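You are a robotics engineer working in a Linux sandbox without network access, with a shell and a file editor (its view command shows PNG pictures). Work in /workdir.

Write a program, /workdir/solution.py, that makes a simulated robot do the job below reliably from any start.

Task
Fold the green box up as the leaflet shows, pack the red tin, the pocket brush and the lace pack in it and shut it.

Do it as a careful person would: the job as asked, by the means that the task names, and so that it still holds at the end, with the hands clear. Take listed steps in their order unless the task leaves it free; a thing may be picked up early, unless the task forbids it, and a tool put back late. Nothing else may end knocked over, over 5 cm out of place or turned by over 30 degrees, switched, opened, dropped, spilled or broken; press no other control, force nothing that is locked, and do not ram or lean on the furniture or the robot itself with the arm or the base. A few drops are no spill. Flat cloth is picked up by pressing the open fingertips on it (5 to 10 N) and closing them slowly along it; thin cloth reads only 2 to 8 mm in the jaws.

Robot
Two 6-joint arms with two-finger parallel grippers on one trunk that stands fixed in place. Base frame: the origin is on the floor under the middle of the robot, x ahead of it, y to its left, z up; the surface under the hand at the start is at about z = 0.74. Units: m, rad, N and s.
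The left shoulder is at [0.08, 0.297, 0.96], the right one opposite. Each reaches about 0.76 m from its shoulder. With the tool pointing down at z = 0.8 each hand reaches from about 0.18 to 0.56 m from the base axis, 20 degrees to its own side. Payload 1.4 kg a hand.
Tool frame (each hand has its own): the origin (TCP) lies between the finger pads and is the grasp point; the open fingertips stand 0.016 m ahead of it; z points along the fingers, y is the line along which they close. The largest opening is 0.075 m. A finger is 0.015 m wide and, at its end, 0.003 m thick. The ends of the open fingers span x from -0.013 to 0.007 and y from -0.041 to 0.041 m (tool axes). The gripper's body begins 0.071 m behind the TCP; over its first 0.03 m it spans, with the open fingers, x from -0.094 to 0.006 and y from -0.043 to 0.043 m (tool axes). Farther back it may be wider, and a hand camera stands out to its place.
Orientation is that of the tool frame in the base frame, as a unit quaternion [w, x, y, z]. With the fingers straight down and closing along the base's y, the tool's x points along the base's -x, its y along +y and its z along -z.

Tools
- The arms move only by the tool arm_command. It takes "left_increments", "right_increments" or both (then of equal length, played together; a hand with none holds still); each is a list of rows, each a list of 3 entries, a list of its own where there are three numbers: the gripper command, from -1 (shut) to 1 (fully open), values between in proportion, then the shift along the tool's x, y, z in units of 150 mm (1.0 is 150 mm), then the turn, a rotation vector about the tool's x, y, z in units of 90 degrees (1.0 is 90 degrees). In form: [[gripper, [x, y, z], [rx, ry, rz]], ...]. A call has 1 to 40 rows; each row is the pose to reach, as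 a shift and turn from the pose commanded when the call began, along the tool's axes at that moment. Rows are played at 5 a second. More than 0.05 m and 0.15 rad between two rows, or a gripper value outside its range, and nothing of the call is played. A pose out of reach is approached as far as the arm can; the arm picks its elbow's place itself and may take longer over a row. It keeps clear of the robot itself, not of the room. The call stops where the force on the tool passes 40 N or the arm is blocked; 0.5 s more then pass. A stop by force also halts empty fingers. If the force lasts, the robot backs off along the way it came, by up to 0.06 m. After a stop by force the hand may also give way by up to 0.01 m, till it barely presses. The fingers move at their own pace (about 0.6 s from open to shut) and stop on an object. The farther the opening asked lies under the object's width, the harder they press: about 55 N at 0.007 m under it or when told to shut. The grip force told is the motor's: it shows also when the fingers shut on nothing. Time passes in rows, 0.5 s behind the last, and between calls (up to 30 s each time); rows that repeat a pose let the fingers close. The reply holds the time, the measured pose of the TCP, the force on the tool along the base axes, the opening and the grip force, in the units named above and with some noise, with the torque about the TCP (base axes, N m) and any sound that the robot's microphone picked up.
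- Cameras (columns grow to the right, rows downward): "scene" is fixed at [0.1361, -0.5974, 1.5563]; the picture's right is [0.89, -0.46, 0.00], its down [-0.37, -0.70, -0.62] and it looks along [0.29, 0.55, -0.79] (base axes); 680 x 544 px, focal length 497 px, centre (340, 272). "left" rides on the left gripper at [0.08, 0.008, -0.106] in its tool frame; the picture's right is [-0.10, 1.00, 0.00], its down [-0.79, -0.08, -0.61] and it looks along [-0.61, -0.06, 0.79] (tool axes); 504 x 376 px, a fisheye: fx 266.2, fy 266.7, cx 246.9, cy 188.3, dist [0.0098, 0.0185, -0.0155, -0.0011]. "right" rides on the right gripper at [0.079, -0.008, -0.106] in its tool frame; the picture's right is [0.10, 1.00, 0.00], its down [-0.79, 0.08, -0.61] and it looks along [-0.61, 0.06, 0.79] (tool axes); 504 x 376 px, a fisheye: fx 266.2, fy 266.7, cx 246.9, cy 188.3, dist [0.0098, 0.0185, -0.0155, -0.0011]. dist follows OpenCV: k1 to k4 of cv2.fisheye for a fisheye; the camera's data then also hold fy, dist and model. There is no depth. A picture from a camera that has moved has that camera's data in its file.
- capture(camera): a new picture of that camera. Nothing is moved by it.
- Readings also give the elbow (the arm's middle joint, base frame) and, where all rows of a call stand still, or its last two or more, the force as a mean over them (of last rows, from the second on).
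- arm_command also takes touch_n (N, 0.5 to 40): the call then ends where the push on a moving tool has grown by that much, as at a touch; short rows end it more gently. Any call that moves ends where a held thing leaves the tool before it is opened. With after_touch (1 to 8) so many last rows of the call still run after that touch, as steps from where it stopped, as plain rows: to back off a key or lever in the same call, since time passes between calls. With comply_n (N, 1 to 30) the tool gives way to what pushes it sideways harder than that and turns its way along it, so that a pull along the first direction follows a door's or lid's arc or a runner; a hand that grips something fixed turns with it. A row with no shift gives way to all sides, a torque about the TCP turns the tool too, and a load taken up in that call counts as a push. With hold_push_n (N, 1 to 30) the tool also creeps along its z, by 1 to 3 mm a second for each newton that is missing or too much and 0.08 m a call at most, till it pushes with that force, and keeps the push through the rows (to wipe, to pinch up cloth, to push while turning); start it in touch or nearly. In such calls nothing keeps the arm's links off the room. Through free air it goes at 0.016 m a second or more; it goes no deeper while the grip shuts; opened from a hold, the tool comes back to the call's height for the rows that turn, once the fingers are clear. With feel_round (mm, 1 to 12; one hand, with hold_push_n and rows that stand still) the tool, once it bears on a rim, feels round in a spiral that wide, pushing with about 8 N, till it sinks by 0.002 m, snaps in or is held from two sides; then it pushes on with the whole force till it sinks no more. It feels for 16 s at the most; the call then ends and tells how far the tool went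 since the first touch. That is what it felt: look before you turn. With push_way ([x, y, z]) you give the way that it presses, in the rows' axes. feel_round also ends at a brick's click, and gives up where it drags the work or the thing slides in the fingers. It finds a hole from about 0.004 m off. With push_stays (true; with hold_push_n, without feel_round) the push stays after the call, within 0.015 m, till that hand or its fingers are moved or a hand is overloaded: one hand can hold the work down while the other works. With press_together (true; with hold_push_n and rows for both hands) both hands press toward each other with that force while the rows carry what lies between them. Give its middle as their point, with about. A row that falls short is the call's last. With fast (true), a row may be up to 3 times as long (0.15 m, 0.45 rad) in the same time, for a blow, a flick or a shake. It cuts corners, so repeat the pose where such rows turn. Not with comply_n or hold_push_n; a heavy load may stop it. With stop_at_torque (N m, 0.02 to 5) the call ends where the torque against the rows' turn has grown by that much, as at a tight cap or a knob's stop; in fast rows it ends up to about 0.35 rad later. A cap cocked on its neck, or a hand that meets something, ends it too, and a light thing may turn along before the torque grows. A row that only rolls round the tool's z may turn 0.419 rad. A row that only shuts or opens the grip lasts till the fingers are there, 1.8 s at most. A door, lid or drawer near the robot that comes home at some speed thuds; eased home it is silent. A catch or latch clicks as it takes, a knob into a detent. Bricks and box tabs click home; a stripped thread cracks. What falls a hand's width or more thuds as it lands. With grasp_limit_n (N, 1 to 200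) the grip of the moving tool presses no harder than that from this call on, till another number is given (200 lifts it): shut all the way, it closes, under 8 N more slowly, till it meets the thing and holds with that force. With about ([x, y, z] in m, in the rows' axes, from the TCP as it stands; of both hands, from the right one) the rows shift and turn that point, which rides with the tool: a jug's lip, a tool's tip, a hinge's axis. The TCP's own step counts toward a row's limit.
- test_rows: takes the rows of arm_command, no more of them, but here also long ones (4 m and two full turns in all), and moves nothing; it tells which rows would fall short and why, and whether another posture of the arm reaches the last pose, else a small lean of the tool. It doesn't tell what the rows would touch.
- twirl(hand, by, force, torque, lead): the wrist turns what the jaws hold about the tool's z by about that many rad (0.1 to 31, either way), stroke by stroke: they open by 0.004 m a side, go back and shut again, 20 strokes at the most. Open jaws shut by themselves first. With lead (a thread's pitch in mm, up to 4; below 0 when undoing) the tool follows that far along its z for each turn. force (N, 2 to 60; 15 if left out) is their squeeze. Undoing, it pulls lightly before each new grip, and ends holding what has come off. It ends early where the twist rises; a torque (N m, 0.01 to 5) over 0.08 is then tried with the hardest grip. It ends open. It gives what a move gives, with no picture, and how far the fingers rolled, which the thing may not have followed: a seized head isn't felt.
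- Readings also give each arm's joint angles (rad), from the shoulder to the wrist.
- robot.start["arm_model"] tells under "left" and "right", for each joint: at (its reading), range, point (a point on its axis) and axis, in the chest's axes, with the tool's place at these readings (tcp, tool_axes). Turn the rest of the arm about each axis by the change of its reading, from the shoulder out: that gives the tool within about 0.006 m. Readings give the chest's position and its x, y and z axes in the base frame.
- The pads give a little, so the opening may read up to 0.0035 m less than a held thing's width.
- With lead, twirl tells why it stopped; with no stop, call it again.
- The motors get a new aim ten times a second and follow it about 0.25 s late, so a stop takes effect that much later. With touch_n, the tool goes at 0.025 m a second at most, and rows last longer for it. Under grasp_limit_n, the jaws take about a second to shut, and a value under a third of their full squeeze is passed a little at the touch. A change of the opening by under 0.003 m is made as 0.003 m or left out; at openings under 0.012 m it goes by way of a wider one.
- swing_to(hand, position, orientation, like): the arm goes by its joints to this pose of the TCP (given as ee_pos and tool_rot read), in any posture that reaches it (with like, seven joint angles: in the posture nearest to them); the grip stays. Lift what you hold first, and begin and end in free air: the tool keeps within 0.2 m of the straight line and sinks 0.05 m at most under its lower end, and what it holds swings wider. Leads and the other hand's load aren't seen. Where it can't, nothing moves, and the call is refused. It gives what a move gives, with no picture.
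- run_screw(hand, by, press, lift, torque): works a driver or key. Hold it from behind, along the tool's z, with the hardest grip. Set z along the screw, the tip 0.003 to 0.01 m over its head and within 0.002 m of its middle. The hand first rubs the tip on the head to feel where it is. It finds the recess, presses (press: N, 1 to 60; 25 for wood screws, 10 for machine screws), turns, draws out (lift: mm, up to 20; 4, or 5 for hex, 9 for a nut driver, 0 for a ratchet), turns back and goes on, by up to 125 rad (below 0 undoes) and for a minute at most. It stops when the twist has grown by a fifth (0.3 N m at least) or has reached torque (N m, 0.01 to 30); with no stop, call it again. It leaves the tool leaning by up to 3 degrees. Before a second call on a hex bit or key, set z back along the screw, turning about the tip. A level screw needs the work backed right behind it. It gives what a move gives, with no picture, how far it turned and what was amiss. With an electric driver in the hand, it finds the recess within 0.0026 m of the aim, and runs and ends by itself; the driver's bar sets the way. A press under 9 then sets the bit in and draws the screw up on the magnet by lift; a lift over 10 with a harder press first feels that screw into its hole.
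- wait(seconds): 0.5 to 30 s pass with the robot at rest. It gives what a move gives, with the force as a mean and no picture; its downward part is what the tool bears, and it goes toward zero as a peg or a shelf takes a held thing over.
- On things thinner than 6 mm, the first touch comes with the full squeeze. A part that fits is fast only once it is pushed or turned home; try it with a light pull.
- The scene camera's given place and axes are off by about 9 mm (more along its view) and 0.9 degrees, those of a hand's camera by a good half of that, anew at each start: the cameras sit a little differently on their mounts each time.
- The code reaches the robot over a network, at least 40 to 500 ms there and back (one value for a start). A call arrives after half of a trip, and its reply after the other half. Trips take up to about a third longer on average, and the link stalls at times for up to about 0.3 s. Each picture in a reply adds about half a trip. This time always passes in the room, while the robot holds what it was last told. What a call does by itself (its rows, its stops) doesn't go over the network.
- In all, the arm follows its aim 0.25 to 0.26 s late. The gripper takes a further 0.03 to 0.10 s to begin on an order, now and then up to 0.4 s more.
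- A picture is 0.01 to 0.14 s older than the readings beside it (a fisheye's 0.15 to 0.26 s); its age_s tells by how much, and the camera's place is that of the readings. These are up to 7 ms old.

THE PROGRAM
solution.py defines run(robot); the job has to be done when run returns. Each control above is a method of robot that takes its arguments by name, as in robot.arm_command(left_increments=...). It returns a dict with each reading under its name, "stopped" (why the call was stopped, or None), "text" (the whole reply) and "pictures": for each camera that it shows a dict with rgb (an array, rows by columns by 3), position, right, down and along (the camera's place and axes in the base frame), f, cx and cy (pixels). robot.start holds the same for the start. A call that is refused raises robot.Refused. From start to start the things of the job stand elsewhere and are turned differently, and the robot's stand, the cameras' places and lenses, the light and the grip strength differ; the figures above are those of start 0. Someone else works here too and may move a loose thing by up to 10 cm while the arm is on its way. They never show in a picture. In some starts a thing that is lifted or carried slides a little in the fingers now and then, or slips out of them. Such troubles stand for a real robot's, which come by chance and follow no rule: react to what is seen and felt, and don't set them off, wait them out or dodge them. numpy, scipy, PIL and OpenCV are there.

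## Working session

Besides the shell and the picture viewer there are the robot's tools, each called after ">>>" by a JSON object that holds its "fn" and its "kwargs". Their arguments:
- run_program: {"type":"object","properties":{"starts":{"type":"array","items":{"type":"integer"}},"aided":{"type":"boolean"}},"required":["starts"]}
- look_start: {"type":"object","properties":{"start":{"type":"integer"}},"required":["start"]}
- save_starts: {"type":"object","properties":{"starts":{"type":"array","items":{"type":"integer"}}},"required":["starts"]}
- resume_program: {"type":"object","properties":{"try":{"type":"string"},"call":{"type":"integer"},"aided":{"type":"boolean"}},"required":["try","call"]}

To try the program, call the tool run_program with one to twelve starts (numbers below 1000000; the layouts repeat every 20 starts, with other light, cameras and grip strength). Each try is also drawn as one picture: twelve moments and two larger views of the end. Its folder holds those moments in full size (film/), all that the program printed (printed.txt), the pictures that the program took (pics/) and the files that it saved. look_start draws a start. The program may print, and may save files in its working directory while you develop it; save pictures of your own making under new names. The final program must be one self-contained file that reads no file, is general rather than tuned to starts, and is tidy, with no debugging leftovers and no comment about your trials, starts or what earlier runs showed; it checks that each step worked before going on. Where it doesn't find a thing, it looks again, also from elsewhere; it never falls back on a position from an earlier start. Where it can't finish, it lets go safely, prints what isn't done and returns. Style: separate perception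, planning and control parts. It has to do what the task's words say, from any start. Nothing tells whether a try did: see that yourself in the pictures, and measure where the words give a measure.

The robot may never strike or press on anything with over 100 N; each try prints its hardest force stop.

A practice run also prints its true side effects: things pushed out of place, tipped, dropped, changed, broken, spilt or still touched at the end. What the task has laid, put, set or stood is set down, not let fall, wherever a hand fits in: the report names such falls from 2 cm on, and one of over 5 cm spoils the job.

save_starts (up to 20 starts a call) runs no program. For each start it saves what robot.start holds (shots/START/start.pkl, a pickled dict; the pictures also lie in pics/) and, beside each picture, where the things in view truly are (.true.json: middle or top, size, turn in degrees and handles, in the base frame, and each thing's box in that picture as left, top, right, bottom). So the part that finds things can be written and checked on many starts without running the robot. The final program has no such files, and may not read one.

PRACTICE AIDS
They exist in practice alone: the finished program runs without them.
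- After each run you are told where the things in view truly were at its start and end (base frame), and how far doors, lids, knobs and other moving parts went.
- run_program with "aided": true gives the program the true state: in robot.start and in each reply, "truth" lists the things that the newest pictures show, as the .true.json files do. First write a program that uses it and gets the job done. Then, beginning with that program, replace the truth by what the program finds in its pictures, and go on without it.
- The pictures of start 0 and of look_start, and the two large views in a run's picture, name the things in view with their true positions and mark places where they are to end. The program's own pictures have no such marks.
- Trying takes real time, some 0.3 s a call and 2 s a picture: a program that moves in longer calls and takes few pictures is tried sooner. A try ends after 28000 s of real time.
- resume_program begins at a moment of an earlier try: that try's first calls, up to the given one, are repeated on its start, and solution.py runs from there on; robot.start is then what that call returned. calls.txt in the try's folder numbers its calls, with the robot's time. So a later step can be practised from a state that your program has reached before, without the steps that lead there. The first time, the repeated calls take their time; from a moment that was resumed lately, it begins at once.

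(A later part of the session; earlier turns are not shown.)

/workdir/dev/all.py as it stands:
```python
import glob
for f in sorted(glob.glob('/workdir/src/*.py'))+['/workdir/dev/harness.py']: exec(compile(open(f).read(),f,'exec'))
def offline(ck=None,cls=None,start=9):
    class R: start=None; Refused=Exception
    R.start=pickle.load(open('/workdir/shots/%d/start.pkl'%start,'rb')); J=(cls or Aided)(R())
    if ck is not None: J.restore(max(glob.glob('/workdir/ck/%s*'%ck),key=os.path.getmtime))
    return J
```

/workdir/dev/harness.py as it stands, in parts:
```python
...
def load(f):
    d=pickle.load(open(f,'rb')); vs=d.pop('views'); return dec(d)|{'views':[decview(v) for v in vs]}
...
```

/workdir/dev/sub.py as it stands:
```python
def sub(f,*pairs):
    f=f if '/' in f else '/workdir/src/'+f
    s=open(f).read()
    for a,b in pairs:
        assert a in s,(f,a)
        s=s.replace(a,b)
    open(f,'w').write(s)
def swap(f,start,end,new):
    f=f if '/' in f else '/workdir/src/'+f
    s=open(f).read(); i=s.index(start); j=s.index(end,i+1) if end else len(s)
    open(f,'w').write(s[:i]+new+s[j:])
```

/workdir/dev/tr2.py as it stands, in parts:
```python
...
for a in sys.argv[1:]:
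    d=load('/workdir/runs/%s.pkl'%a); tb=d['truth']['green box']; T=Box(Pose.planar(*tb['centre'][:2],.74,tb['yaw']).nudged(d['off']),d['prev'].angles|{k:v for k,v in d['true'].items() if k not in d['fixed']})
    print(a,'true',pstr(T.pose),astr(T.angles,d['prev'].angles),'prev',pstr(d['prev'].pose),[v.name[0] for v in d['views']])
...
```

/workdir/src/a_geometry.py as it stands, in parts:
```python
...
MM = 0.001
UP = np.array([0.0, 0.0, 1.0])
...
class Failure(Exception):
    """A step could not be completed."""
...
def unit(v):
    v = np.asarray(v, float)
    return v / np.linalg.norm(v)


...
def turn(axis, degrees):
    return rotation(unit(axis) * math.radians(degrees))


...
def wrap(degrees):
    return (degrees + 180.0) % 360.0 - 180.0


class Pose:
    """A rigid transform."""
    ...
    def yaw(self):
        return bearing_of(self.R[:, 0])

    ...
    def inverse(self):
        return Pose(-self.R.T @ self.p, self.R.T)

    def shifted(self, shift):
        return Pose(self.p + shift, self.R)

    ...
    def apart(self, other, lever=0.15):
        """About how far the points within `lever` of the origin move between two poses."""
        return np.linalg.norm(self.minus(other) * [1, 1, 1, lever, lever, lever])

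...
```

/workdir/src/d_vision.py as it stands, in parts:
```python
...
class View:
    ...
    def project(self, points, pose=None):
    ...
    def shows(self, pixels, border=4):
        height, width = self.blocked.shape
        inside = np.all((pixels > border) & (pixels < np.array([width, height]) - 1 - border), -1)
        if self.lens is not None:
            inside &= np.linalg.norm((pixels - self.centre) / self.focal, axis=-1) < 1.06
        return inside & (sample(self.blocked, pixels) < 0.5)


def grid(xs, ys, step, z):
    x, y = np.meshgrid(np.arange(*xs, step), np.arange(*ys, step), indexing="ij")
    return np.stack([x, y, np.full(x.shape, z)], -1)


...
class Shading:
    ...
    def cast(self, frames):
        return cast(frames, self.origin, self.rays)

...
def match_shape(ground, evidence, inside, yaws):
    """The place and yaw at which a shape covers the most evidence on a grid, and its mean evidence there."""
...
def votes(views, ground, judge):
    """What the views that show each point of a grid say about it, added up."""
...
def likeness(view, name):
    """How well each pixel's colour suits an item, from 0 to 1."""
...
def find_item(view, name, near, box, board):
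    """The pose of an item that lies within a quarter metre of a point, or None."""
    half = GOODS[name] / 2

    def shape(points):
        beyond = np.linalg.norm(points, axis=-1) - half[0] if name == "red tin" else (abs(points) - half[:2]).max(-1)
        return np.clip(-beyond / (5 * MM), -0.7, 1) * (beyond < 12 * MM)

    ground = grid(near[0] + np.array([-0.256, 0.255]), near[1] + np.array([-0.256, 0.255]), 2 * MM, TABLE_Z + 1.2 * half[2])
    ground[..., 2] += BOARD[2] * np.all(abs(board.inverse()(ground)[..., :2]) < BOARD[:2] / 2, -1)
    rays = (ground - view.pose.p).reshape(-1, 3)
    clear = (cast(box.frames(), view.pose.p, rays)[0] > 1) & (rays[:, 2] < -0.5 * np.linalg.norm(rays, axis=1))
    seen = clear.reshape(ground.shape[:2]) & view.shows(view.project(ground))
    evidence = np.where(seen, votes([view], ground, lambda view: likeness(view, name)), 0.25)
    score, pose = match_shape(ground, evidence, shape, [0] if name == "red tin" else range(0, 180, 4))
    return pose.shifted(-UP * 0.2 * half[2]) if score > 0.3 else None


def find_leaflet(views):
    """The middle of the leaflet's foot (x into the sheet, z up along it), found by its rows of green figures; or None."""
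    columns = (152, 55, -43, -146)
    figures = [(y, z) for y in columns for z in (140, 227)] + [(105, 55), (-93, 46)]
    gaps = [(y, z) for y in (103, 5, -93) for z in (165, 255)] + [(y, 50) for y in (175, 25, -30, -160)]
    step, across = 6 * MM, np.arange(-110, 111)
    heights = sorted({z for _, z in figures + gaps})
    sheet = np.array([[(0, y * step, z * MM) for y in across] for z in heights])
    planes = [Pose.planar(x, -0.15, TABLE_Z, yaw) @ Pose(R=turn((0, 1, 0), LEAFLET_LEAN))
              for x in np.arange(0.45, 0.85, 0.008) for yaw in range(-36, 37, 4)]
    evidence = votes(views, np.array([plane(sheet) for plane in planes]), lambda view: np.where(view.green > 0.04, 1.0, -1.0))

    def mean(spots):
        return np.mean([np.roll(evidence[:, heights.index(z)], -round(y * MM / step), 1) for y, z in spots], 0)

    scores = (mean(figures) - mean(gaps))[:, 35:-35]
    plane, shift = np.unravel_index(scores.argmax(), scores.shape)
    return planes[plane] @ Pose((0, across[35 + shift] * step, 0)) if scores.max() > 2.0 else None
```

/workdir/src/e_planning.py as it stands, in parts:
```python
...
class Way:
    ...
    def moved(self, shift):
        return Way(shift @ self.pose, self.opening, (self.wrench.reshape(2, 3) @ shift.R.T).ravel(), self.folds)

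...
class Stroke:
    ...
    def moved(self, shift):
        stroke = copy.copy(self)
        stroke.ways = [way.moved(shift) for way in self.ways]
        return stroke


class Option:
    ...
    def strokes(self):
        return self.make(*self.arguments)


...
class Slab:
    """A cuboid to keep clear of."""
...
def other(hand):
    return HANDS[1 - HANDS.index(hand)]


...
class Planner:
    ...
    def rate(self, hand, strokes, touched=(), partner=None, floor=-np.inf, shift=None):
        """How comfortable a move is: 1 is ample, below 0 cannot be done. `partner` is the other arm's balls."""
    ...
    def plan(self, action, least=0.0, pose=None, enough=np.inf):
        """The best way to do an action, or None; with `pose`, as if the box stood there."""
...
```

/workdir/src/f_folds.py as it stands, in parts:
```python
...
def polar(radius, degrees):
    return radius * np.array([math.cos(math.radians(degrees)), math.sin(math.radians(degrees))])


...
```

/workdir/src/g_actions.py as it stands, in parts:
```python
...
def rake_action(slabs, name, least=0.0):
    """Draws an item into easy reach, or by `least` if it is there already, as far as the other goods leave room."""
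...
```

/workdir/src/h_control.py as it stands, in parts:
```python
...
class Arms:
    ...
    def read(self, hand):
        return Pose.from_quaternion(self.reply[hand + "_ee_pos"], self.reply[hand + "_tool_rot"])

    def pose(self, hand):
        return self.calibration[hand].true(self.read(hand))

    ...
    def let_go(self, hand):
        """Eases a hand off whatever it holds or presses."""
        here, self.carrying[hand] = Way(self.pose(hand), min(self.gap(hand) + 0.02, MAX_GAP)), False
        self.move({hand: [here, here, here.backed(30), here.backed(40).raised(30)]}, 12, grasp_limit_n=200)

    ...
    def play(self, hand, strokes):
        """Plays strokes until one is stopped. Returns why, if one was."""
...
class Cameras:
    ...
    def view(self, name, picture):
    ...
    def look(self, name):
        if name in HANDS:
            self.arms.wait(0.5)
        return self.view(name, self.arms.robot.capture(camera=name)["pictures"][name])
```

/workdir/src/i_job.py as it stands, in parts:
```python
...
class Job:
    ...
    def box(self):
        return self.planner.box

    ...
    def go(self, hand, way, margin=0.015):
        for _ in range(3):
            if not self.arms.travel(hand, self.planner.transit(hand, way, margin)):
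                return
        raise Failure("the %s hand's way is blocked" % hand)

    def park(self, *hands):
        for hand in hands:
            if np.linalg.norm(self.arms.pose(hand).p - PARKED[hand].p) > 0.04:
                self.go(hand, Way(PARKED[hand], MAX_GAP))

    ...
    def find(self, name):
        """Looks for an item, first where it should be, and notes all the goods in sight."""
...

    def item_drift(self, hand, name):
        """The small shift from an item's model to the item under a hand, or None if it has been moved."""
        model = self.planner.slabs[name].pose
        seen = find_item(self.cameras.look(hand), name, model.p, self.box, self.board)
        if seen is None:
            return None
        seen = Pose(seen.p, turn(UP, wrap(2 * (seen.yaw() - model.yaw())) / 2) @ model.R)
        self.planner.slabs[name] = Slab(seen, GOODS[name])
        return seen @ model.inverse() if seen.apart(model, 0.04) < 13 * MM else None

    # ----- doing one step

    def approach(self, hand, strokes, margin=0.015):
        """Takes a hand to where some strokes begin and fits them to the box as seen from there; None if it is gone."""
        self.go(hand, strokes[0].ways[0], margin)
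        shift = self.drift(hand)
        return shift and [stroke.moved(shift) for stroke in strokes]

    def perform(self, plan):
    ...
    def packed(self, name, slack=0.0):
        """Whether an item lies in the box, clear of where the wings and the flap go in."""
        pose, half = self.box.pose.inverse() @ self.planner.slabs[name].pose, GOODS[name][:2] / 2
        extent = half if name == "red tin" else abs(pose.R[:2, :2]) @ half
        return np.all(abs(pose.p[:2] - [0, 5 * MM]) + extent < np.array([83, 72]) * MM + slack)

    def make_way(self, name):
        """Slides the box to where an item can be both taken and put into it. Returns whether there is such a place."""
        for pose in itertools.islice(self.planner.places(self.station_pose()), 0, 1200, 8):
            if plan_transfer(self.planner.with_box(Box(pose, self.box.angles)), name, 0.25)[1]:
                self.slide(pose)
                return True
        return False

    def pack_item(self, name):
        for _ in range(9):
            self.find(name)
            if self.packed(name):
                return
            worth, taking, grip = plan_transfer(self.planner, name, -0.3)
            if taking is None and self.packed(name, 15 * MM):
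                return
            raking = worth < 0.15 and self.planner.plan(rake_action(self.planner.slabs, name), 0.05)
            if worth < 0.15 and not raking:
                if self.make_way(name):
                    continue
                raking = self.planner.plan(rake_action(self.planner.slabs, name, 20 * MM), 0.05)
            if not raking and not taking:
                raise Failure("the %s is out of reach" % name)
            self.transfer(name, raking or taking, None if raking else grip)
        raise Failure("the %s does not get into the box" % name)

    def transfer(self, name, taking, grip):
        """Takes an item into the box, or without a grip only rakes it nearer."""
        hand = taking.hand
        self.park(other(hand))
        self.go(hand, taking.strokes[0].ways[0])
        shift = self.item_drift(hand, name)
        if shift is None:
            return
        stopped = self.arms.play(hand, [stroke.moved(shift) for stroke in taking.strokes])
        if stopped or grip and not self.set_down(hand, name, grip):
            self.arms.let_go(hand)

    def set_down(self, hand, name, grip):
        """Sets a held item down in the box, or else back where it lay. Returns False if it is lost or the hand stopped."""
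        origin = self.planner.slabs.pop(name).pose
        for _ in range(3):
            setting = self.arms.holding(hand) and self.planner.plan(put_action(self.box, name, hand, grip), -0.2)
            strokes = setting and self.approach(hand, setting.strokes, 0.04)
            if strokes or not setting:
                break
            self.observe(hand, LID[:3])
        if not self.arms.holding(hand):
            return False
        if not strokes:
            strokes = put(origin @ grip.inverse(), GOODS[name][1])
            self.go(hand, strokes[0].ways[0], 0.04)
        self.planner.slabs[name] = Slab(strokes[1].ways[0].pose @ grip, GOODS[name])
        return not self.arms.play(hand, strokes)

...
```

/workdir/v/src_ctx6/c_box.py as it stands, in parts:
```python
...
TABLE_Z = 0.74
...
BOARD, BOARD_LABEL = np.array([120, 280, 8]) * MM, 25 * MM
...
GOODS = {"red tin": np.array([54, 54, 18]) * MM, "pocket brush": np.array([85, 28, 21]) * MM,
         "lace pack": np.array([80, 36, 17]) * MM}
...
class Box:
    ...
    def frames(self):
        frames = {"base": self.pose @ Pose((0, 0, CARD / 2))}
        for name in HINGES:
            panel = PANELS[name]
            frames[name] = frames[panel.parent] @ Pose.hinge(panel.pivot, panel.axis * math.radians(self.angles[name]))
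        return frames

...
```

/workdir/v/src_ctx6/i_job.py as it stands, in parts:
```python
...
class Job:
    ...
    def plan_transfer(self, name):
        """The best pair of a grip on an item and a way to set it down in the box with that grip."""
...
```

View /tmp/o.png

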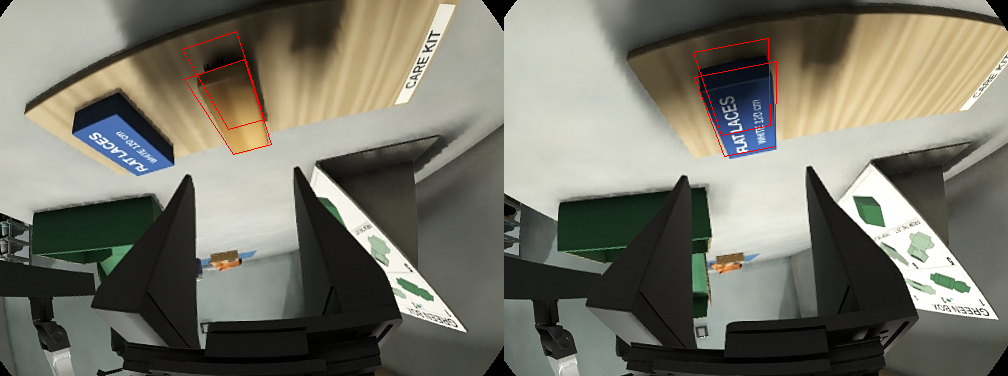

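```bash
cd /workdir; sed -n '/^def grid/,/^def find_item/p' src/d_vision.py; ls runs/*/gap*.pkl | wc -l; ls runs/*/goo*.pkl | wc -l; cat dev/g1.py dev/g2.py
```

```text
def grid(xs, ys, step, z):
    x, y = np.meshgrid(np.arange(*xs, step), np.arange(*ys, step), indexing="ij")
    return np.stack([x, y, np.full(x.shape, z)], -1)


def sample(image, pixels):
    flat = np.asarray(pixels, np.float32).reshape(-1, 2)
    if not len(flat):
        return np.zeros(pixels.shape[:-1] + image.shape[2:], image.dtype)
    grid = np.resize(flat, (-(-len(flat) // 1024), 1024, 2))
    values = cv2.remap(image, grid[..., 0], grid[..., 1], cv2.INTER_LINEAR, borderMode=cv2.BORDER_REPLICATE)
    return values.reshape((-1,) + image.shape[2:])[:len(flat)].reshape(pixels.shape[:-1] + image.shape[2:])


def find_fingertips(views):
    """Pixels of the two open fingertips, from pictures of one hand over changing backgrounds."""
    bright = np.percentile([view.bright for view in views], 85, axis=0).astype(np.float32)
    tips = []
    for u, v in np.round(views[0].project(views[0].read(FINGERTIP_MARKS), views[0].given)).astype(int):
        window = cv2.resize(bright[v - 35:v + 45, u - 45:u + 45], None, fx=4, fy=4, interpolation=cv2.INTER_CUBIC)
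        dark = window < 0.55 * np.percentile(window, 5) + 0.45 * np.median(window[:80])
        _, labels, stats, _ = cv2.connectedComponentsWithStats(dark.astype(np.uint8))
        finger = labels == 1 + stats[1:, cv2.CC_STAT_AREA].argmax()
        top = np.flatnonzero(finger.sum(1) >= 8)[0]
        tips.append([(np.flatnonzero(finger[top + 8]).mean() + 0.5) / 4 - 45.5 + u, top / 4 - 35.5 + v])
    return np.array(tips)


class Outline:
    """Points on the box's edges in one view, matched to what the picture shows.

    Against the room an edge is a step from green to something else; against the box a cut edge is a brown line.
    """

    def __init__(self, view, box, reach):
        frames, parts = box.frames(), []
        for k, (name, frame) in enumerate(frames.items()):
            xyz, out = EDGES[name]
            eye = frame.inverse()(view.pose.p)
            facing, side = np.sum((eye - xyz) * out, 1) / np.sum((eye - xyz) ** 2, 1), UP * np.sign(eye[2])
            rim = xyz + np.outer(np.where((facing > 0) & (out @ frame.R[2] < 0.5), -0.5 * MM, 1.5 * MM), side)
            parts.append((np.full(len(xyz), k), rim, xyz, frame(rim), frame(xyz), CUT[name] * facing * CARD * view.focal[0],
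                          (out + np.outer(np.where(facing > 0, -0.1, 0.1), side)) @ frame.R.T,
                          out[:, [1, 0, 2]] * [-1, 1, 0] @ frame.R.T))
        panel, rim, middle, rims, middles, cut_width, outward, along = map(np.concatenate, zip(*parts))
        pixels = view.project(rims)
        tangent = view.project(rims + along * MM) - pixels
        normal = tangent[:, ::-1] * [1, -1] / (np.linalg.norm(tangent, axis=1)[:, None] + 1e-9)
        normal *= np.where(np.sum(normal * (view.project(rims + outward * MM) - pixels), 1) < 0, -1, 1)[:, None]

        def depth(chosen, aside):
            return cast(frames, view.pose.p, view.rays(pixels[chosen] + normal[chosen] * aside))[0]

        steps = np.flatnonzero(view.shows(pixels))
        lines = steps[(cut_width[steps] > 1.2) & (middles[steps, 2] > TABLE_Z + 9 * MM)]
        for aside in (1.5, 4.0, 7.0):
            steps = steps[np.isinf(depth(steps, aside)) & view.shows(pixels[steps] + normal[steps] * aside)]
        lines = np.setdiff1d(lines, steps)
        steps = steps[abs(depth(steps, -4.0) - np.linalg.norm(rims[steps] - view.pose.p, axis=1)) < 0.025]
        pixels[lines] = view.project(middles[lines])
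        for aside in (-4.0, 0.0, 4.0):
            behind = depth(lines, aside) - np.linalg.norm(middles[lines] - view.pose.p, axis=1)
            lines = lines[np.isfinite(behind) & (behind > (-8 if aside else -0.8) * MM)]
        kept = np.r_[steps, lines]
        found, shift = np.hstack([self.find_steps(view, pixels[steps], normal[steps], reach),
                                  self.find_lines(view, pixels[lines], normal[lines], reach)])
        found = found > 0
        self.view, self.expected, self.panel = view, len(kept), panel[kept[found]]
        self.pixels, self.found = pixels[kept], found
        self.local, self.normal = np.vstack([rim[steps], middle[lines]])[found], normal[kept[found]]
        self.target = pixels[kept[found]] + self.normal * shift[found, None]

    @staticmethod
    def find_steps(view, pixels, normal, reach):
        """The step from green to anything else that lies nearest along each normal."""
        steps = np.arange(-reach - 3, reach + 3.1, 0.5)
        green, rows = sample(view.green, pixels[:, None] + normal[:, None] * steps[:, None]), np.arange(len(pixels))
        drop = np.where((green[:, :-6] > 0.12) & (green[:, 6:] < 0.1), green[:, :-6] - green[:, 6:], 0)
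        drop *= np.exp(-0.5 * (steps[3:-3] / reach) ** 2)
        best = drop.argmax(1)
        window = best[:, None] + np.arange(6)
        weight = np.maximum(green[:, :-1] - green[:, 1:], 0)[rows[:, None], window] ** 2 + 1e-12
        shift = np.sum(weight * (steps[window] + 0.25), 1) / weight.sum(1) + 0.4
        edge = pixels + normal * shift[:, None]
        contrast = np.log((sample(view.bright, edge + normal * 3.5) + 7) / (sample(view.bright, edge - normal * 3) + 7))
        return (drop[rows, best] > 0.08) & (contrast > -0.55) & view.shows(edge + normal * 2), shift + 0.55 * contrast

    @staticmethod
    def find_lines(view, pixels, normal, reach):
        """The thin line between green faces that lies nearest along each normal."""
        steps = np.arange(-reach - 4, reach + 4.1, 0.5)
        green, rows = sample(view.green, pixels[:, None] + normal[:, None] * steps[:, None]), np.arange(len(pixels))
        flanks = np.minimum(np.minimum(green[:, :-16], green[:, 16:]), 0.17)
        dip = np.where(flanks > 0.07, flanks - green[:, 8:-8], 0) * np.exp(-0.5 * (steps[8:-8] / reach) ** 2)
        best = dip.argmax(1)
        window = best[:, None] + np.arange(3, 14)
        weight = np.maximum(flanks[rows, best, None] - green[rows[:, None], window], 0) ** 2 + 1e-12
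        return dip[rows, best] > 0.05, np.sum(weight * steps[window], 1) / weight.sum(1)

    def linearise(self, box, free):
        """Pixel errors and their slopes by the box's pose, the free hinges and the camera's pose."""
        frames, view = box.frames(), self.view
        R = np.array([frame.R for frame in frames.values()])[self.panel]
        points = np.einsum("nij,nj->ni", R, self.local) + np.array([frame.p for frame in frames.values()])[self.panel]
        pixels = view.project(points)
        slope = np.column_stack([np.sum((view.project(points + step) - pixels) * self.normal, 1) / 1e-5
                                 for step in np.eye(3) * 1e-5])
        by_box = [slope, np.cross(points - box.pose.p, slope)]
        for name in free:
            moved = np.array([name in hinges_above(other) for other in frames])[self.panel]
            frame, panel = frames[name], PANELS[name]
            by_box.append((np.cross(points - frame(panel.pivot), slope) @ frame.R @ panel.axis * moved)[:, None])
        by_camera = -np.hstack([slope, np.cross(points - view.pose.p, slope)])
        return np.sum((pixels - self.target) * self.normal, 1), np.hstack(by_box), by_camera


class Fit:
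    """Adjusts a box (and, a little, the cameras) until its outline lies on the edges in the views."""

    def __init__(self, views, box, slide, hinges=None, reaches=(16, 10, 6, 4, 3), tip=1e-4):
        hinges = hinges or {}
        self.views, self.free = [copy.copy(view) for view in views], list(hinges)
        spread = np.r_[slide, slide, tip / 10, tip, tip, slide * 8, np.radians(list(hinges.values())),
                       np.repeat([view.doubt for view in views], 3)]
        own = 6 + len(hinges)
        x = np.zeros(len(spread))

        def apply():
            self.box = Box(box.pose.nudged(x[:6]), box.angles | {
                name: box.angles[name] + math.degrees(change) for name, change in zip(hinges, x[6:own])})
            for k, view in enumerate(self.views):
                view.pose = views[k].pose.nudged(x[own + 6 * k:own + 6 * k + 6])

        apply()
        for reach in reaches:
            self.outlines = [Outline(view, self.box, reach) for view in self.views]
            noise = max(reach / 5, 0.5)
            for _ in range(3):
                self.information, gradient, self.errors = np.diag(spread ** -2.0), x / spread ** 2, []
                for k, outline in enumerate(self.outlines):
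                    error, by_box, by_camera = outline.linearise(self.box, self.free)
                    slopes = np.zeros((len(error), len(x)))
                    slopes[:, :own], slopes[:, own + 6 * k:own + 6 * k + 6] = by_box, by_camera
                    weighted = slopes.T / (2 * noise * (1 + (error / noise) ** 2)) ** 2
                    self.information += weighted @ slopes
                    gradient += weighted @ error
                    self.errors.append(error)
                x = x - np.linalg.solve(self.information, gradient)
                apply()
        self.covariance = np.linalg.inv(self.information)
        self.doubt = dict(zip(hinges, np.degrees(np.sqrt(np.diag(self.covariance)[6:own]))))
        self.matched = sum(np.sum(abs(error) < 1.5) for error in self.errors)
        self.expected = sum(outline.expected for outline in self.outlines)
        self.sound = self.matched > max(0.58 * self.expected, 80)


def search_box(views, box):
    """The box at the coarse pose, within a hand's breadth of its own, at which it covers the green in the pictures."""
    frames, pose = box.frames(), box.pose
    within, without = (np.vstack([frame(EDGES[name][0][::3] + EDGES[name][1][::3] * out) for name, frame in frames.items()])
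                       for out in (-7 * MM, 9 * MM))
    shifts = grid((-0.14, 0.141), (-0.14, 0.141), 0.01, 0).reshape(-1, 1, 3)
    best = (-np.inf, pose)
    for yaw in range(-42, 43, 6):
        turned, scores = Pose.hinge(pose.p, UP * math.radians(yaw)), 0
        for view in views:
            free = without[np.isinf(cast(frames, view.pose.p, without - view.pose.p)[0])]
            for points, weight in ((within, 1), (free, -1.5)):
                scores += weight * votes([view], turned(points) + shifts, lambda view: (view.green > 0.1) - 0.5).sum(1)
        best = max(best, (scores.max(), (turned @ pose).shifted(shifts[scores.argmax(), 0])), key=lambda found: found[0])
    return Box(best[1], box.angles)


class Shading:
    """Counts the pixels of a view that speak against a state of the box. Card is green, and dark where it stands."""

    def __init__(self, view, box):
        height, width = view.green.shape
        pixels = grid((0, width), (0, height), 4 if view.name in HANDS else 3, 0)[..., :2].reshape(-1, 2).astype(float)
        pixels = pixels[view.shows(pixels)]
        rays = view.rays(pixels)
        aside = box.pose.inverse()(view.pose.p + rays * ((TABLE_Z + 0.03 - view.pose.p[2]) / np.minimum(rays[:, 2:], -1e-3)))
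        near = (np.all(abs(aside[:, :2] - [0, 0.07]) < [0.19, 0.31], 1)
                | (np.linalg.norm(np.cross(box.at(0, 80, 70) - view.pose.p, rays), axis=1) < 0.19))
        self.origin, self.rays = view.pose.p, rays[near]
        green, bright = sample(view.green, pixels[near]) > 0.1, sample(view.bright, pixels[near])
        bright = bright / np.percentile(bright[green], 85) if green.any() else bright
        foreign = ~green * np.clip(bright, 0.1, 1)
        self.costs = green * 1.0, foreign + green * (bright > 0.75) * 0.7, foreign

    def cast(self, frames):
        return cast(frames, self.origin, self.rays)

    def cost(self, frames, rest=(np.inf, 0)):
        """`rest` is what was cast for the other panels."""
        depth, upness = self.cast(frames)
        upness = np.where(depth < rest[0], upness, rest[1])
        room, steep, level = self.costs
        share = np.clip((upness - 0.1) / 0.2, 0, 1)
        return np.where(np.isinf(np.minimum(depth, rest[0])), room, steep + share * (level - steep)).sum()


def search_hinge(shadings, box, name):
    """The angle of a hinge that suits the pictures best, and by how much it beats the present one."""
    moved = family(name)
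    rests = [shading.cast({key: frame for key, frame in box.frames().items() if key not in moved}) for shading in shadings]
    angles, costs = [box.angles[name], *range(-48 if "ear" in title(name) else 0, 101, 8)], []
    for angle in angles:
        frames = {key: frame for key, frame in box.folded({name: angle}).frames().items() if key in moved}
        costs.append(sum(shading.cost(frames, rest) for shading, rest in zip(shadings, rests)))
    return angles[np.argmin(costs)], costs[0] - min(costs)


def track(views, guesses, worked, fixed):
    """The best fit of the box after some hinges were worked on, starting from guesses and searching where they fail."""
    def fit(box, reaches=(16, 10, 6, 4, 3)):
        loose = {name: 3 for name in HINGES if abs(box.angles[name]) > 8} | dict.fromkeys(worked, 12)
        return Fit(views, box, 0.008, {name: loose[name] for name in loose if name not in fixed}, reaches)

    def better(*rivals):
        return min(rivals, key=lambda found: sum(shading.cost(found.box.frames()) for shading in shadings)
                   - found.matched - 15 * (found is rivals[0]))

    fits = [fit(guess) for guess in guesses]
    if not any(found.sound for found in fits):
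        fits += [fit(search_box(views, guess)) for guess in guesses]
    shadings = [Shading(view, max(fits, key=lambda found: found.matched).box) for view in views]
    best = better(*fits)
    for name in HINGES:
        angle, gain = (0, 0) if name in fixed else search_hinge(shadings, best.box, name)
        if gain > (20 if name in worked else 60) and abs(angle - best.box.angles[name]) > 10:
            best = better(best, fit(best.box.folded({name: angle}), (10, 6, 4, 3)))
    return best


def calibrate(views, blank):
    """Both arms' errors and the blank's pose, from hand pictures of the flat blank."""
    sights, marks = [], []
    for view in views:
        fit = Fit([view], blank, 1e-5, reaches=(40, 30, 24, 16, 10, 6, 4, 3))
        if fit.matched >= 50 and fit.matched > 0.45 * fit.expected:
            noise = fit.covariance[6:, 6:] + np.diag([0.5 * MM] * 3 + [0.002] * 3) ** 2
            sights.append((view, Posture(view.name, view.read), blank.pose.inverse() @ fit.views[0].pose,
                           np.linalg.cholesky(np.linalg.inv(noise)).T))
    for hand in HANDS:
        own = [view for view in views if view.name == hand]
        if sum(sight[0].name == hand for sight in sights) < 3:
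            raise Failure("the %s hand's camera does not see the blank well enough" % hand)
        marks.append((own[0], find_fingertips(own)))

    def unpack(x):
        return ({hand: Calibration(hand, Calibration.MEAN + x[16 * k:16 * k + 16] * Calibration.SPREAD)
                 for k, hand in enumerate(HANDS)},
                blank.pose.nudged(np.r_[x[32:34] * 0.03, x[34] * MM, 0, 0, x[35] * 0.1]))

    def residuals(x):
        arms, pose = unpack(x)
        out = [x]
        for view, posture, seen, weight in sights:
            arm = arms[view.name]
            camera = arm.true(view.read, posture) @ arm.mount(view.read.inverse() @ view.given)
            out.append(weight @ camera.minus(pose @ seen))
        for view, tips in marks:
            mount = arms[view.name].mount(view.read.inverse() @ view.given)
            out.append((view.project(FINGERTIP_MARKS, mount) - tips).ravel() / 0.5)
        return np.concatenate(out)

    solution = least_squares(residuals, np.zeros(36), max_nfev=6)
    solution = least_squares(residuals, solution.x, loss="soft_l1", f_scale=2.0, max_nfev=6)
    arms, pose = unpack(solution.x)
    return arms, Box(pose), float(np.sqrt(np.mean(solution.fun ** 2)))


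def match_shape(ground, evidence, inside, yaws):
    """The place and yaw at which a shape covers the most evidence on a grid, and its mean evidence there."""
    cell, spectrum = ground[1, 0, 0] - ground[0, 0, 0], np.fft.rfft2(evidence)
    offsets = np.stack(np.meshgrid(*[np.fft.fftfreq(size, 1 / (size * cell)) for size in evidence.shape], indexing="ij"), -1)
    best = (-np.inf, None)
    for yaw in yaws:
        shape = inside(offsets @ turn(UP, yaw)[:2, :2])
        score = np.fft.irfft2(spectrum * np.conj(np.fft.rfft2(shape)), evidence.shape) / np.sum(shape > 0)
        if score.max() > best[0]:
            best = (score.max(), Pose.planar(*ground[np.unravel_index(score.argmax(), score.shape)], yaw))
    return best


def votes(views, ground, judge):
    """What the views that show each point of a grid say about it, added up."""
    total = np.zeros(ground.shape[:-1])
    for view in views:
        pixels = view.project(ground)
        seen = view.shows(pixels) & ((ground - view.pose.p) @ view.pose.R[:, 2] > 0.05)
        total += seen * sample(judge(view).astype(np.float32), pixels)
    return total


def search_blank(views):
    """A coarse pose of the flat blank, or None."""
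    def inside(points):
        near, shape = np.linalg.norm(points, axis=-1) < 0.37, np.zeros(points.shape[:-1])
        shape[near] = np.min([panel.beyond(points[near]) for panel in PANELS.values()], 0) < 2 * MM
        return shape

    ground = grid((-0.36, 1.175), (-0.84, 0.695), 0.006, TABLE_Z)
    evidence = votes(views, ground, lambda view: np.where(view.green > 0.12, 1.0, np.where(view.bright > 70, -0.6, -0.05)))
    score, pose = match_shape(ground, evidence, inside, range(0, 360, 4))
    return Box(pose) if score > 0.5 else None


def find_board(views):
    """The pose of the top of the wooden board on which the goods lie, or None."""
    def coloured(view):
        red, blue = view.colour[..., 0], view.colour[..., 2]
        return np.where((abs(red - blue) > 0.13 * (red + blue + 20)) & (view.green < 0.05), 1.0, -0.7)

    ground = grid((0.0, 1.023), (-0.42, 0.603), 0.004, TABLE_Z + BOARD[2])
    score, pose = match_shape(ground, np.clip(votes(views, ground, coloured), -1, 1),
                              lambda points: np.all(abs(points) < BOARD[:2] / 2 - [0, BOARD_LABEL / 2], -1), range(0, 180, 3))
    return pose if score > 0.35 else None


def likeness(view, name):
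    """How well each pixel's colour suits an item, from 0 to 1."""
    red, green, blue = view.colour.transpose(2, 0, 1)
    ruddy, warm = (red - green) / (red + green + 10), (red - blue) / (red + blue + 10)
    grade = {"red tin": (ruddy - 0.17) / 0.08 * (ruddy > 0.62 * warm),
             "pocket brush": (warm - 0.21) / 0.14 * (ruddy < 0.58 * warm) * (ruddy > 0.2 * warm),
             "lace pack": (-warm - 0.06) / 0.1 * (blue > 1.15 * green)}[name]
    return np.clip(grade, 0, 1) * (view.colour.max(2) > 14)


def find_item(view, name, near, box, board):
44
72
exec(open('/workdir/dev/all.py').read())
ims=[load('/workdir/runs/046_start0/%s.pkl'%n)['views'][0].rgb[...,::-1] for n in 'goo080 gap081 goo082 goo083 gap084 goo085 goo086 gap087 goo088'.split()]
print([i.shape for i in ims]); ims=[cv2.resize(i,(504,376)) for i in ims]
cv2.imwrite('/tmp/o.png',np.vstack([np.hstack(ims[k:k+3]) for k in (0,3,6)]))
d=load('/workdir/runs/046_start0/goo080.pkl'); print({k:v for k,v in d['truth'].items() if 'green' not in k})
exec(open('/workdir/dev/all.py').read())
np.set_printoptions(precision=2); cols=[]
for f in sorted(glob.glob('/workdir/runs/04[69]*/sur001.pkl'))+['/workdir/runs/046_start0/%s.pkl'%n for n in('goo080','gap084')]:
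    d=load(f); d['board']=d['board'] or find_board(d['views']); G=d['board'](grid((-.07,.07),(-.15,.15),.001,.015)).transpose(1,0,2)
    for kind in (0,1):
        vs=[v for v in d['views'] if (v.name=='scene')==kind]
        if not vs: continue
        v=max(vs,key=lambda v:v.shows(v.project(G[::8,::8])).mean()/np.linalg.norm(v.pose.p-d['board'].p)); C=sample(v.colour,v.project(G)); r,g,b=C.transpose(2,0,1)
        f1=(r-g)/(r+g+10); f2=(r-b)/(r+b+10); m=f2>.1
        if m.sum()>100: print(f[14:26],v.name,np.percentile(f1[m],[30,50,70]),np.percentile(f2[m],[30,50,70]))
        cm=lambda x:cv2.applyColorMap(np.clip(x*255,0,255).astype(np.uint8),cv2.COLORMAP_JET)
        if kind==0 or len(cols)%3==0: cols.append(np.vstack([np.clip(C[...,::-1],0,255).astype(np.uint8),cm(f1/.25),cm(f2/.6)]))
cv2.imwrite('/tmp/o.png',np.hstack(cols))
```

```bash
cd /workdir; cat > dev/b4.py <<'E'
exec(open('/workdir/dev/all.py').read())
ims=[]; fs=sorted(glob.glob('/workdir/runs/*/gap*.pkl')); fs=[f for f in fs if not('068' in f and f[-7:-4]>'080')]
for f in fs:
    d=load(f); v=d['views'][0]; tip=v.read.p
    name=min([n for n in GOODS if n in d['slabs']],key=lambda n:np.linalg.norm(d['slabs'][n].pose.p-tip))
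    p=find_item(v,name,d['slabs'][name].pose.p,d['box'],d['board'])
    im=np.ascontiguousarray(v.rgb[...,::-1]).copy(); L=(likeness(v,name)>.5).astype(np.uint8); im[cv2.morphologyEx(L,cv2.MORPH_GRADIENT,np.ones((2,2)))>0]=(255,255,255)
    c=v.project(d['slabs'][name].pose.p).astype(int)
    if p:
        h=GOODS[name]/2; pts=np.array([[a,b,1] for a,b in((1,1),(1,-1),(-1,-1),(-1,1))]) if name!='red tin' else np.array([[*polar(1,a),1] for a in range(0,360,15)])
        cv2.polylines(im,[v.project(p(pts*h)).astype(np.int32)],True,(0,255,0))
    im=cv2.copyMakeBorder(im,90,90,90,90,0); ims.append(im[c[1]:c[1]+180,c[0]+10:c[0]+170])
while len(ims)%8: ims.append(ims[0]*0)
cv2.imwrite('/tmp/o.png',np.vstack([np.hstack(ims[i:i+8]) for i in range(0,len(ims),8)]))
E
python3 dev/b4.py
```

```text
(no output)
```

View /tmp/o.png

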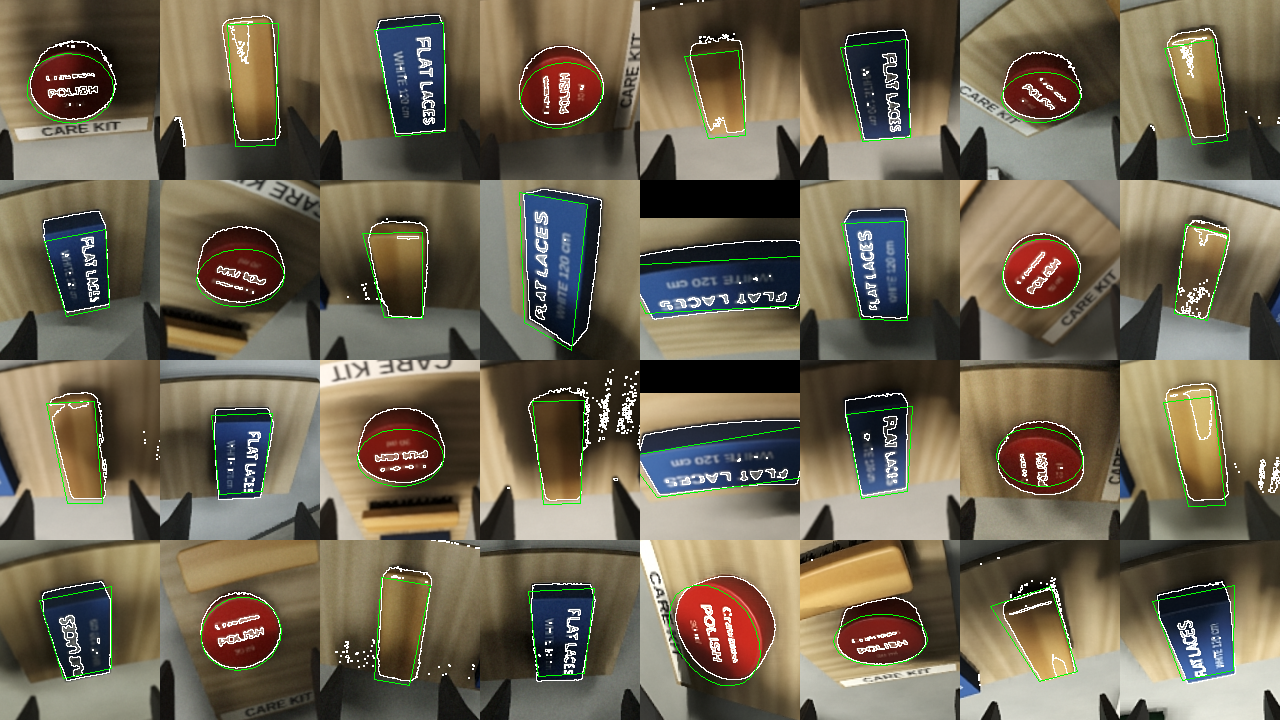

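```bash
cd /workdir; python3 - <<'E'
exec(open('dev/sub.py').read())
swap('d_vision.py','    ground = grid(near[0] + np.array([-0.256','def find_leaflet','''    top = grid(near[0] + np.array([-0.256, 0.255]), near[1] + np.array([-0.256, 0.255]), 2 * MM, TABLE_Z + 2 * half[2])
    top[..., 2] += BOARD[2] * np.all(abs(board.inverse()(top)[..., :2]) < BOARD[:2] / 2 + 5 * MM, -1)
    rays = (top - view.pose.p).reshape(-1, 3)
    lengths = np.linalg.norm(rays, axis=1)
    clear = (cast(box.frames(), view.pose.p, rays)[0] > 1) & ((rays[:, 2] < -0.5 * lengths) | (lengths < 0.26))
    seen = clear.reshape(top.shape[:2]) & view.shows(view.project(top))
    layers = votes([view], np.array([top, top - UP * 1.2 * half[2]]), lambda view: likeness(view, name))
    evidence = np.where(seen, 0.5 * layers[0] + 0.5 * layers.min(0), 0.25)
    score, pose = match_shape(top, evidence, shape, [0] if name == "red tin" else range(0, 180, 4))
    return pose.shifted(-UP * half[2]) if score > 0.28 else None


''')
swap('i_job.py','    def item_drift','    # ----- doing one step','''    def item_drift(self, hand, name):
        """The shift from an item's model to the item as a hand sees it from close by, or None if it is gone."""
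        model = self.planner.slabs[name].pose
        seen = find_item(self.cameras.look(hand), name, model.p, self.box, self.board)
        if seen is None:
            return None
        seen = Pose(seen.p, turn(UP, wrap(2 * (seen.yaw() - model.yaw())) / 2) @ model.R)
        self.planner.slabs[name] = Slab(seen, GOODS[name])
        return seen @ model.inverse() if seen.apart(model, 0.04) < 25 * MM else None

''')
swap('i_job.py','    def pack_item','    def set_down','''    def pack_item(self, name):
        self.find(name)
        for _ in range(8):
            if self.packed(name):
                return
            worth, taking, grip = plan_transfer(self.planner, name, -0.3)
            if taking is None and self.packed(name, 15 * MM):
                return
            raking = worth < 0.15 and self.planner.plan(rake_action(self.planner.slabs, name), 0.05)
            if worth < 0.15 and not raking:
                if self.make_way(name):
                    continue
                raking = self.planner.plan(rake_action(self.planner.slabs, name, 20 * MM), 0.05)
            if not raking and not taking:
                raise Failure("the %s is out of reach" % name)
            self.transfer(name, raking or taking, None if raking else grip)
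        if not self.packed(name):
            raise Failure("the %s does not get into the box" % name)

    def transfer(self, name, taking, grip):
        """Takes an item into the box, or without a grip only rakes it nearer, and looks where it then lies."""
        hand = taking.hand
        self.park(other(hand))
        self.go(hand, taking.strokes[0].ways[0])
        shift = self.item_drift(hand, name)
        if shift:
            if self.planner.rate(hand, taking.strokes, taking.action.touched, shift=shift) < 0:
                return
            stopped = self.arms.play(hand, [stroke.moved(shift) for stroke in taking.strokes])
            if stopped or grip and not self.set_down(hand, name, grip):
                self.arms.let_go(hand)
        self.find(name)

''')
E
python3 dev/b4.py; cat > dev/b5.py <<'E'
exec(open('/workdir/dev/all.py').read())
E={n:[] for n in GOODS}
for f in sorted(glob.glob('/workdir/runs/*/goo*.pkl')):
    d=load(f); v=d['views'][0]
    for name in GOODS:
        if name not in d['slabs']: continue
        q=d['slabs'][name].pose
        if not v.shows(v.project(q.p[None]))[0]: continue
        p=find_item(v,name,q.p,d['box'],d['board'])
        if p is None or np.linalg.norm(p.p-q.p)>.006: print(f[14:],name,p and (p.p-q.p)*1000,'elev %.0f'%np.degrees(np.arcsin(-unit(q.p-v.pose.p)[2])))
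        else: E[name].append(np.linalg.norm(p.p-q.p)*1000)
print({k:(len(v),np.mean(v)) for k,v in E.items()})
E
python3 dev/b5.py
```

```text
046_start0/goo080.pkl red tin [-12.   8.  -0.] elev 54
046_start0/goo080.pkl pocket brush [-10.    4.    0.5] elev 64
046_start0/goo080.pkl lace pack [-10.    2.    0.5] elev 70
046_start0/goo082.pkl pocket brush [-10.   -6.    0.5] elev 43
046_start0/goo083.pkl red tin [-4.  8. -3.] elev 45
046_start0/goo083.pkl pocket brush [-10.    6.    0.5] elev 68
046_start0/goo083.pkl lace pack [-10.    4.    0.5] elev 72
046_start0/goo085.pkl pocket brush [ 2.  -6.  -2.5] elev 58
046_start0/goo086.pkl red tin [-4. 14. -3.] elev 39
046_start0/goo086.pkl lace pack [-12.    6.    0.5] elev 68
057_start6/goo070.pkl pocket brush [  2. -26.   0.] elev 31
057_start6/goo070.pkl lace pack None elev 31
057_start6/goo071.pkl red tin None elev 30
057_start6/goo075.pkl red tin None elev 32
057_start6/goo075.pkl pocket brush None elev 36
065_start20/goo082.pkl pocket brush None elev 30
065_start20/goo082.pkl lace pack None elev 28
065_start20/goo083.pkl red tin [-4.  8.  0.] elev 36
065_start20/goo086.pkl lace pack None elev 26
065_start20/goo090.pkl pocket brush None elev 74
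065_start21/goo078.pkl lace pack [-8. -8.  0.] elev 32
065_start21/goo082.pkl lace pack None elev 28
065_start21/goo090.pkl pocket brush None elev 71
065_start30/goo087.pkl pocket brush None elev 72
065_start33/goo082.pkl lace pack [  8. -38.   0.] elev 30
065_start33/goo085.pkl red tin None elev 36
065_start33/goo088.pkl pocket brush None elev 73
065_start34/goo078.pkl pocket brush [ 2. -8.  0.] elev 36
065_start34/goo083.pkl red tin [-12.   0.   0.] elev 39
065_start34/goo083.pkl pocket brush None elev 39
065_start37/goo069.pkl red tin [-6.  2.  0.] elev 40
065_start38/goo097.pkl lace pack [-2. 10.  0.] elev 43
065_start38/goo098.pkl red tin [-4.  6.  0.] elev 38
065_start38/goo101.pkl pocket brush None elev 73
068_start37/goo069.pkl red tin [-8.  2.  0.] elev 40
068_start37/goo071.pkl red tin [-10.   2.   0.] elev 35
068_start37/goo071.pkl lace pack [-4.  6.  0.] elev 49
068_start37/goo074.pkl pocket brush None elev 31
068_start37/goo075.pkl red tin None elev 34
068_start37/goo079.pkl pocket brush None elev 37
068_start37/goo081.pkl pocket brush None elev 37
068_start37/goo083.pkl pocket brush None elev 37
068_start37/goo085.pkl pocket brush None elev 37
068_start37/goo087.pkl pocket brush None elev 37
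068_start37/goo089.pkl pocket brush None elev 37
068_start37/goo091.pkl pocket brush None elev 37
068_start37/goo093.pkl pocket brush None elev 37
068_start37/goo095.pkl pocket brush None elev 37
068_start37/goo097.pkl pocket brush None elev 37
068_start37/goo099.pkl pocket brush None elev 37
068_start37/goo101.pkl pocket brush None elev 37
068_start37/goo103.pkl pocket brush None elev 37
068_start37/goo106.pkl pocket brush None elev 71
{'red tin': (49, np.float64(2.6053074269365135)), 'pocket brush': (30, np.float64(3.4349055197691576)), 'lace pack': (54, np.float64(2.7589054005319533))}
```

View /tmp/o.png

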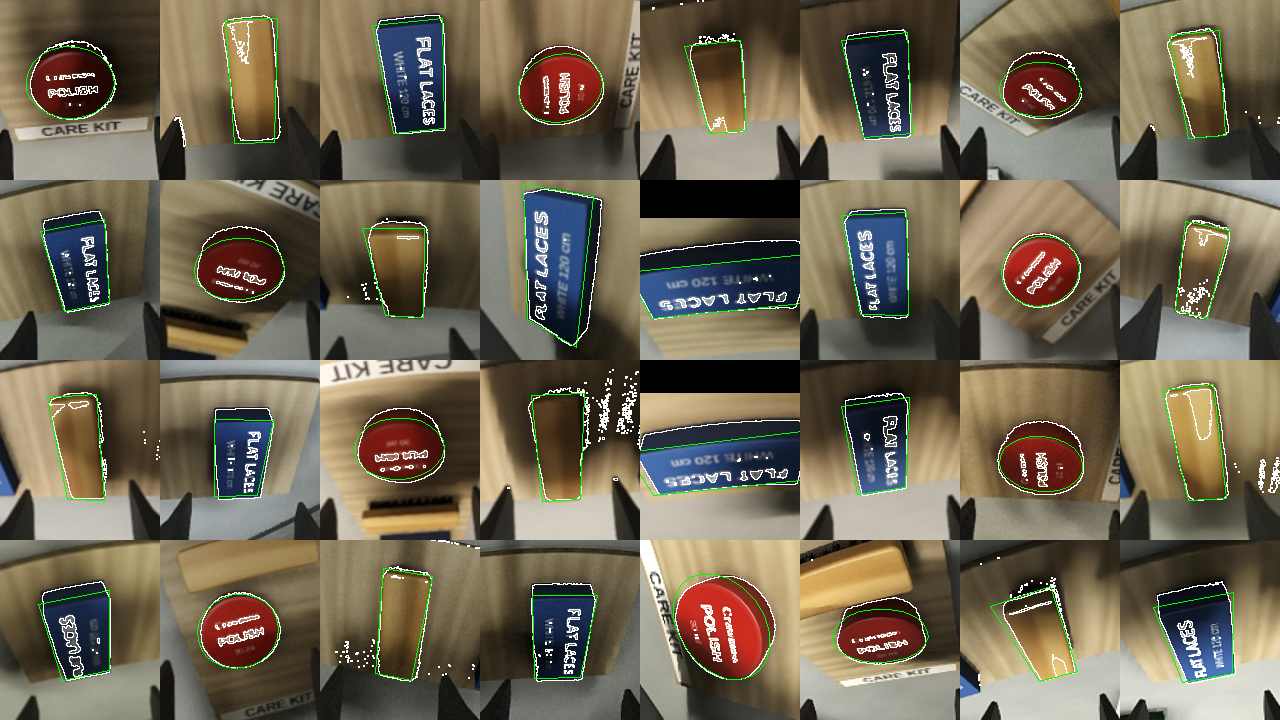

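```bash
cd /workdir; cat > dev/b6.py <<'E'
exec(open('/workdir/dev/all.py').read())
ims=[]; ms=match_shape
def match_shape(*a):
    r=ms(*a); S.append(r[0]); return r
for f in '065_start20/goo090 065_start21/goo090 065_start30/goo087 065_start33/goo088 065_start38/goo101 068_start37/goo106 065_start20/goo086 065_start21/goo086 065_start30/goo083 065_start33/goo084 065_start38/goo097 068_start37/goo078'.split():
    f='/workdir/runs/%s.pkl'%f
    if not os.path.exists(f): ims.append(ims[0]*0); continue
    d=load(f); v=d['views'][0]; name='pocket brush'; S=[]
    p=find_item(v,name,d['slabs'][name].pose.p,d['box'],d['board'])
    im=np.ascontiguousarray(v.rgb[...,::-1]).copy(); L=(likeness(v,name)>.5).astype(np.uint8); im[cv2.morphologyEx(L,cv2.MORPH_GRADIENT,np.ones((2,2)))>0]=(255,255,255)
    c=v.project(d['slabs'][name].pose.p).astype(int)
    im=cv2.copyMakeBorder(im,100,100,100,100,0); im=im[c[1]:c[1]+200,c[0]:c[0]+200].copy(); cv2.putText(im,'%.2f'%S[0],(3,15),0,.5,(0,255,255)); ims.append(im)
cv2.imwrite('/tmp/o.png',np.vstack([np.hstack(ims[i:i+6]) for i in range(0,len(ims),6)]))
E
python3 dev/b6.py
```

```text
(no output)
```

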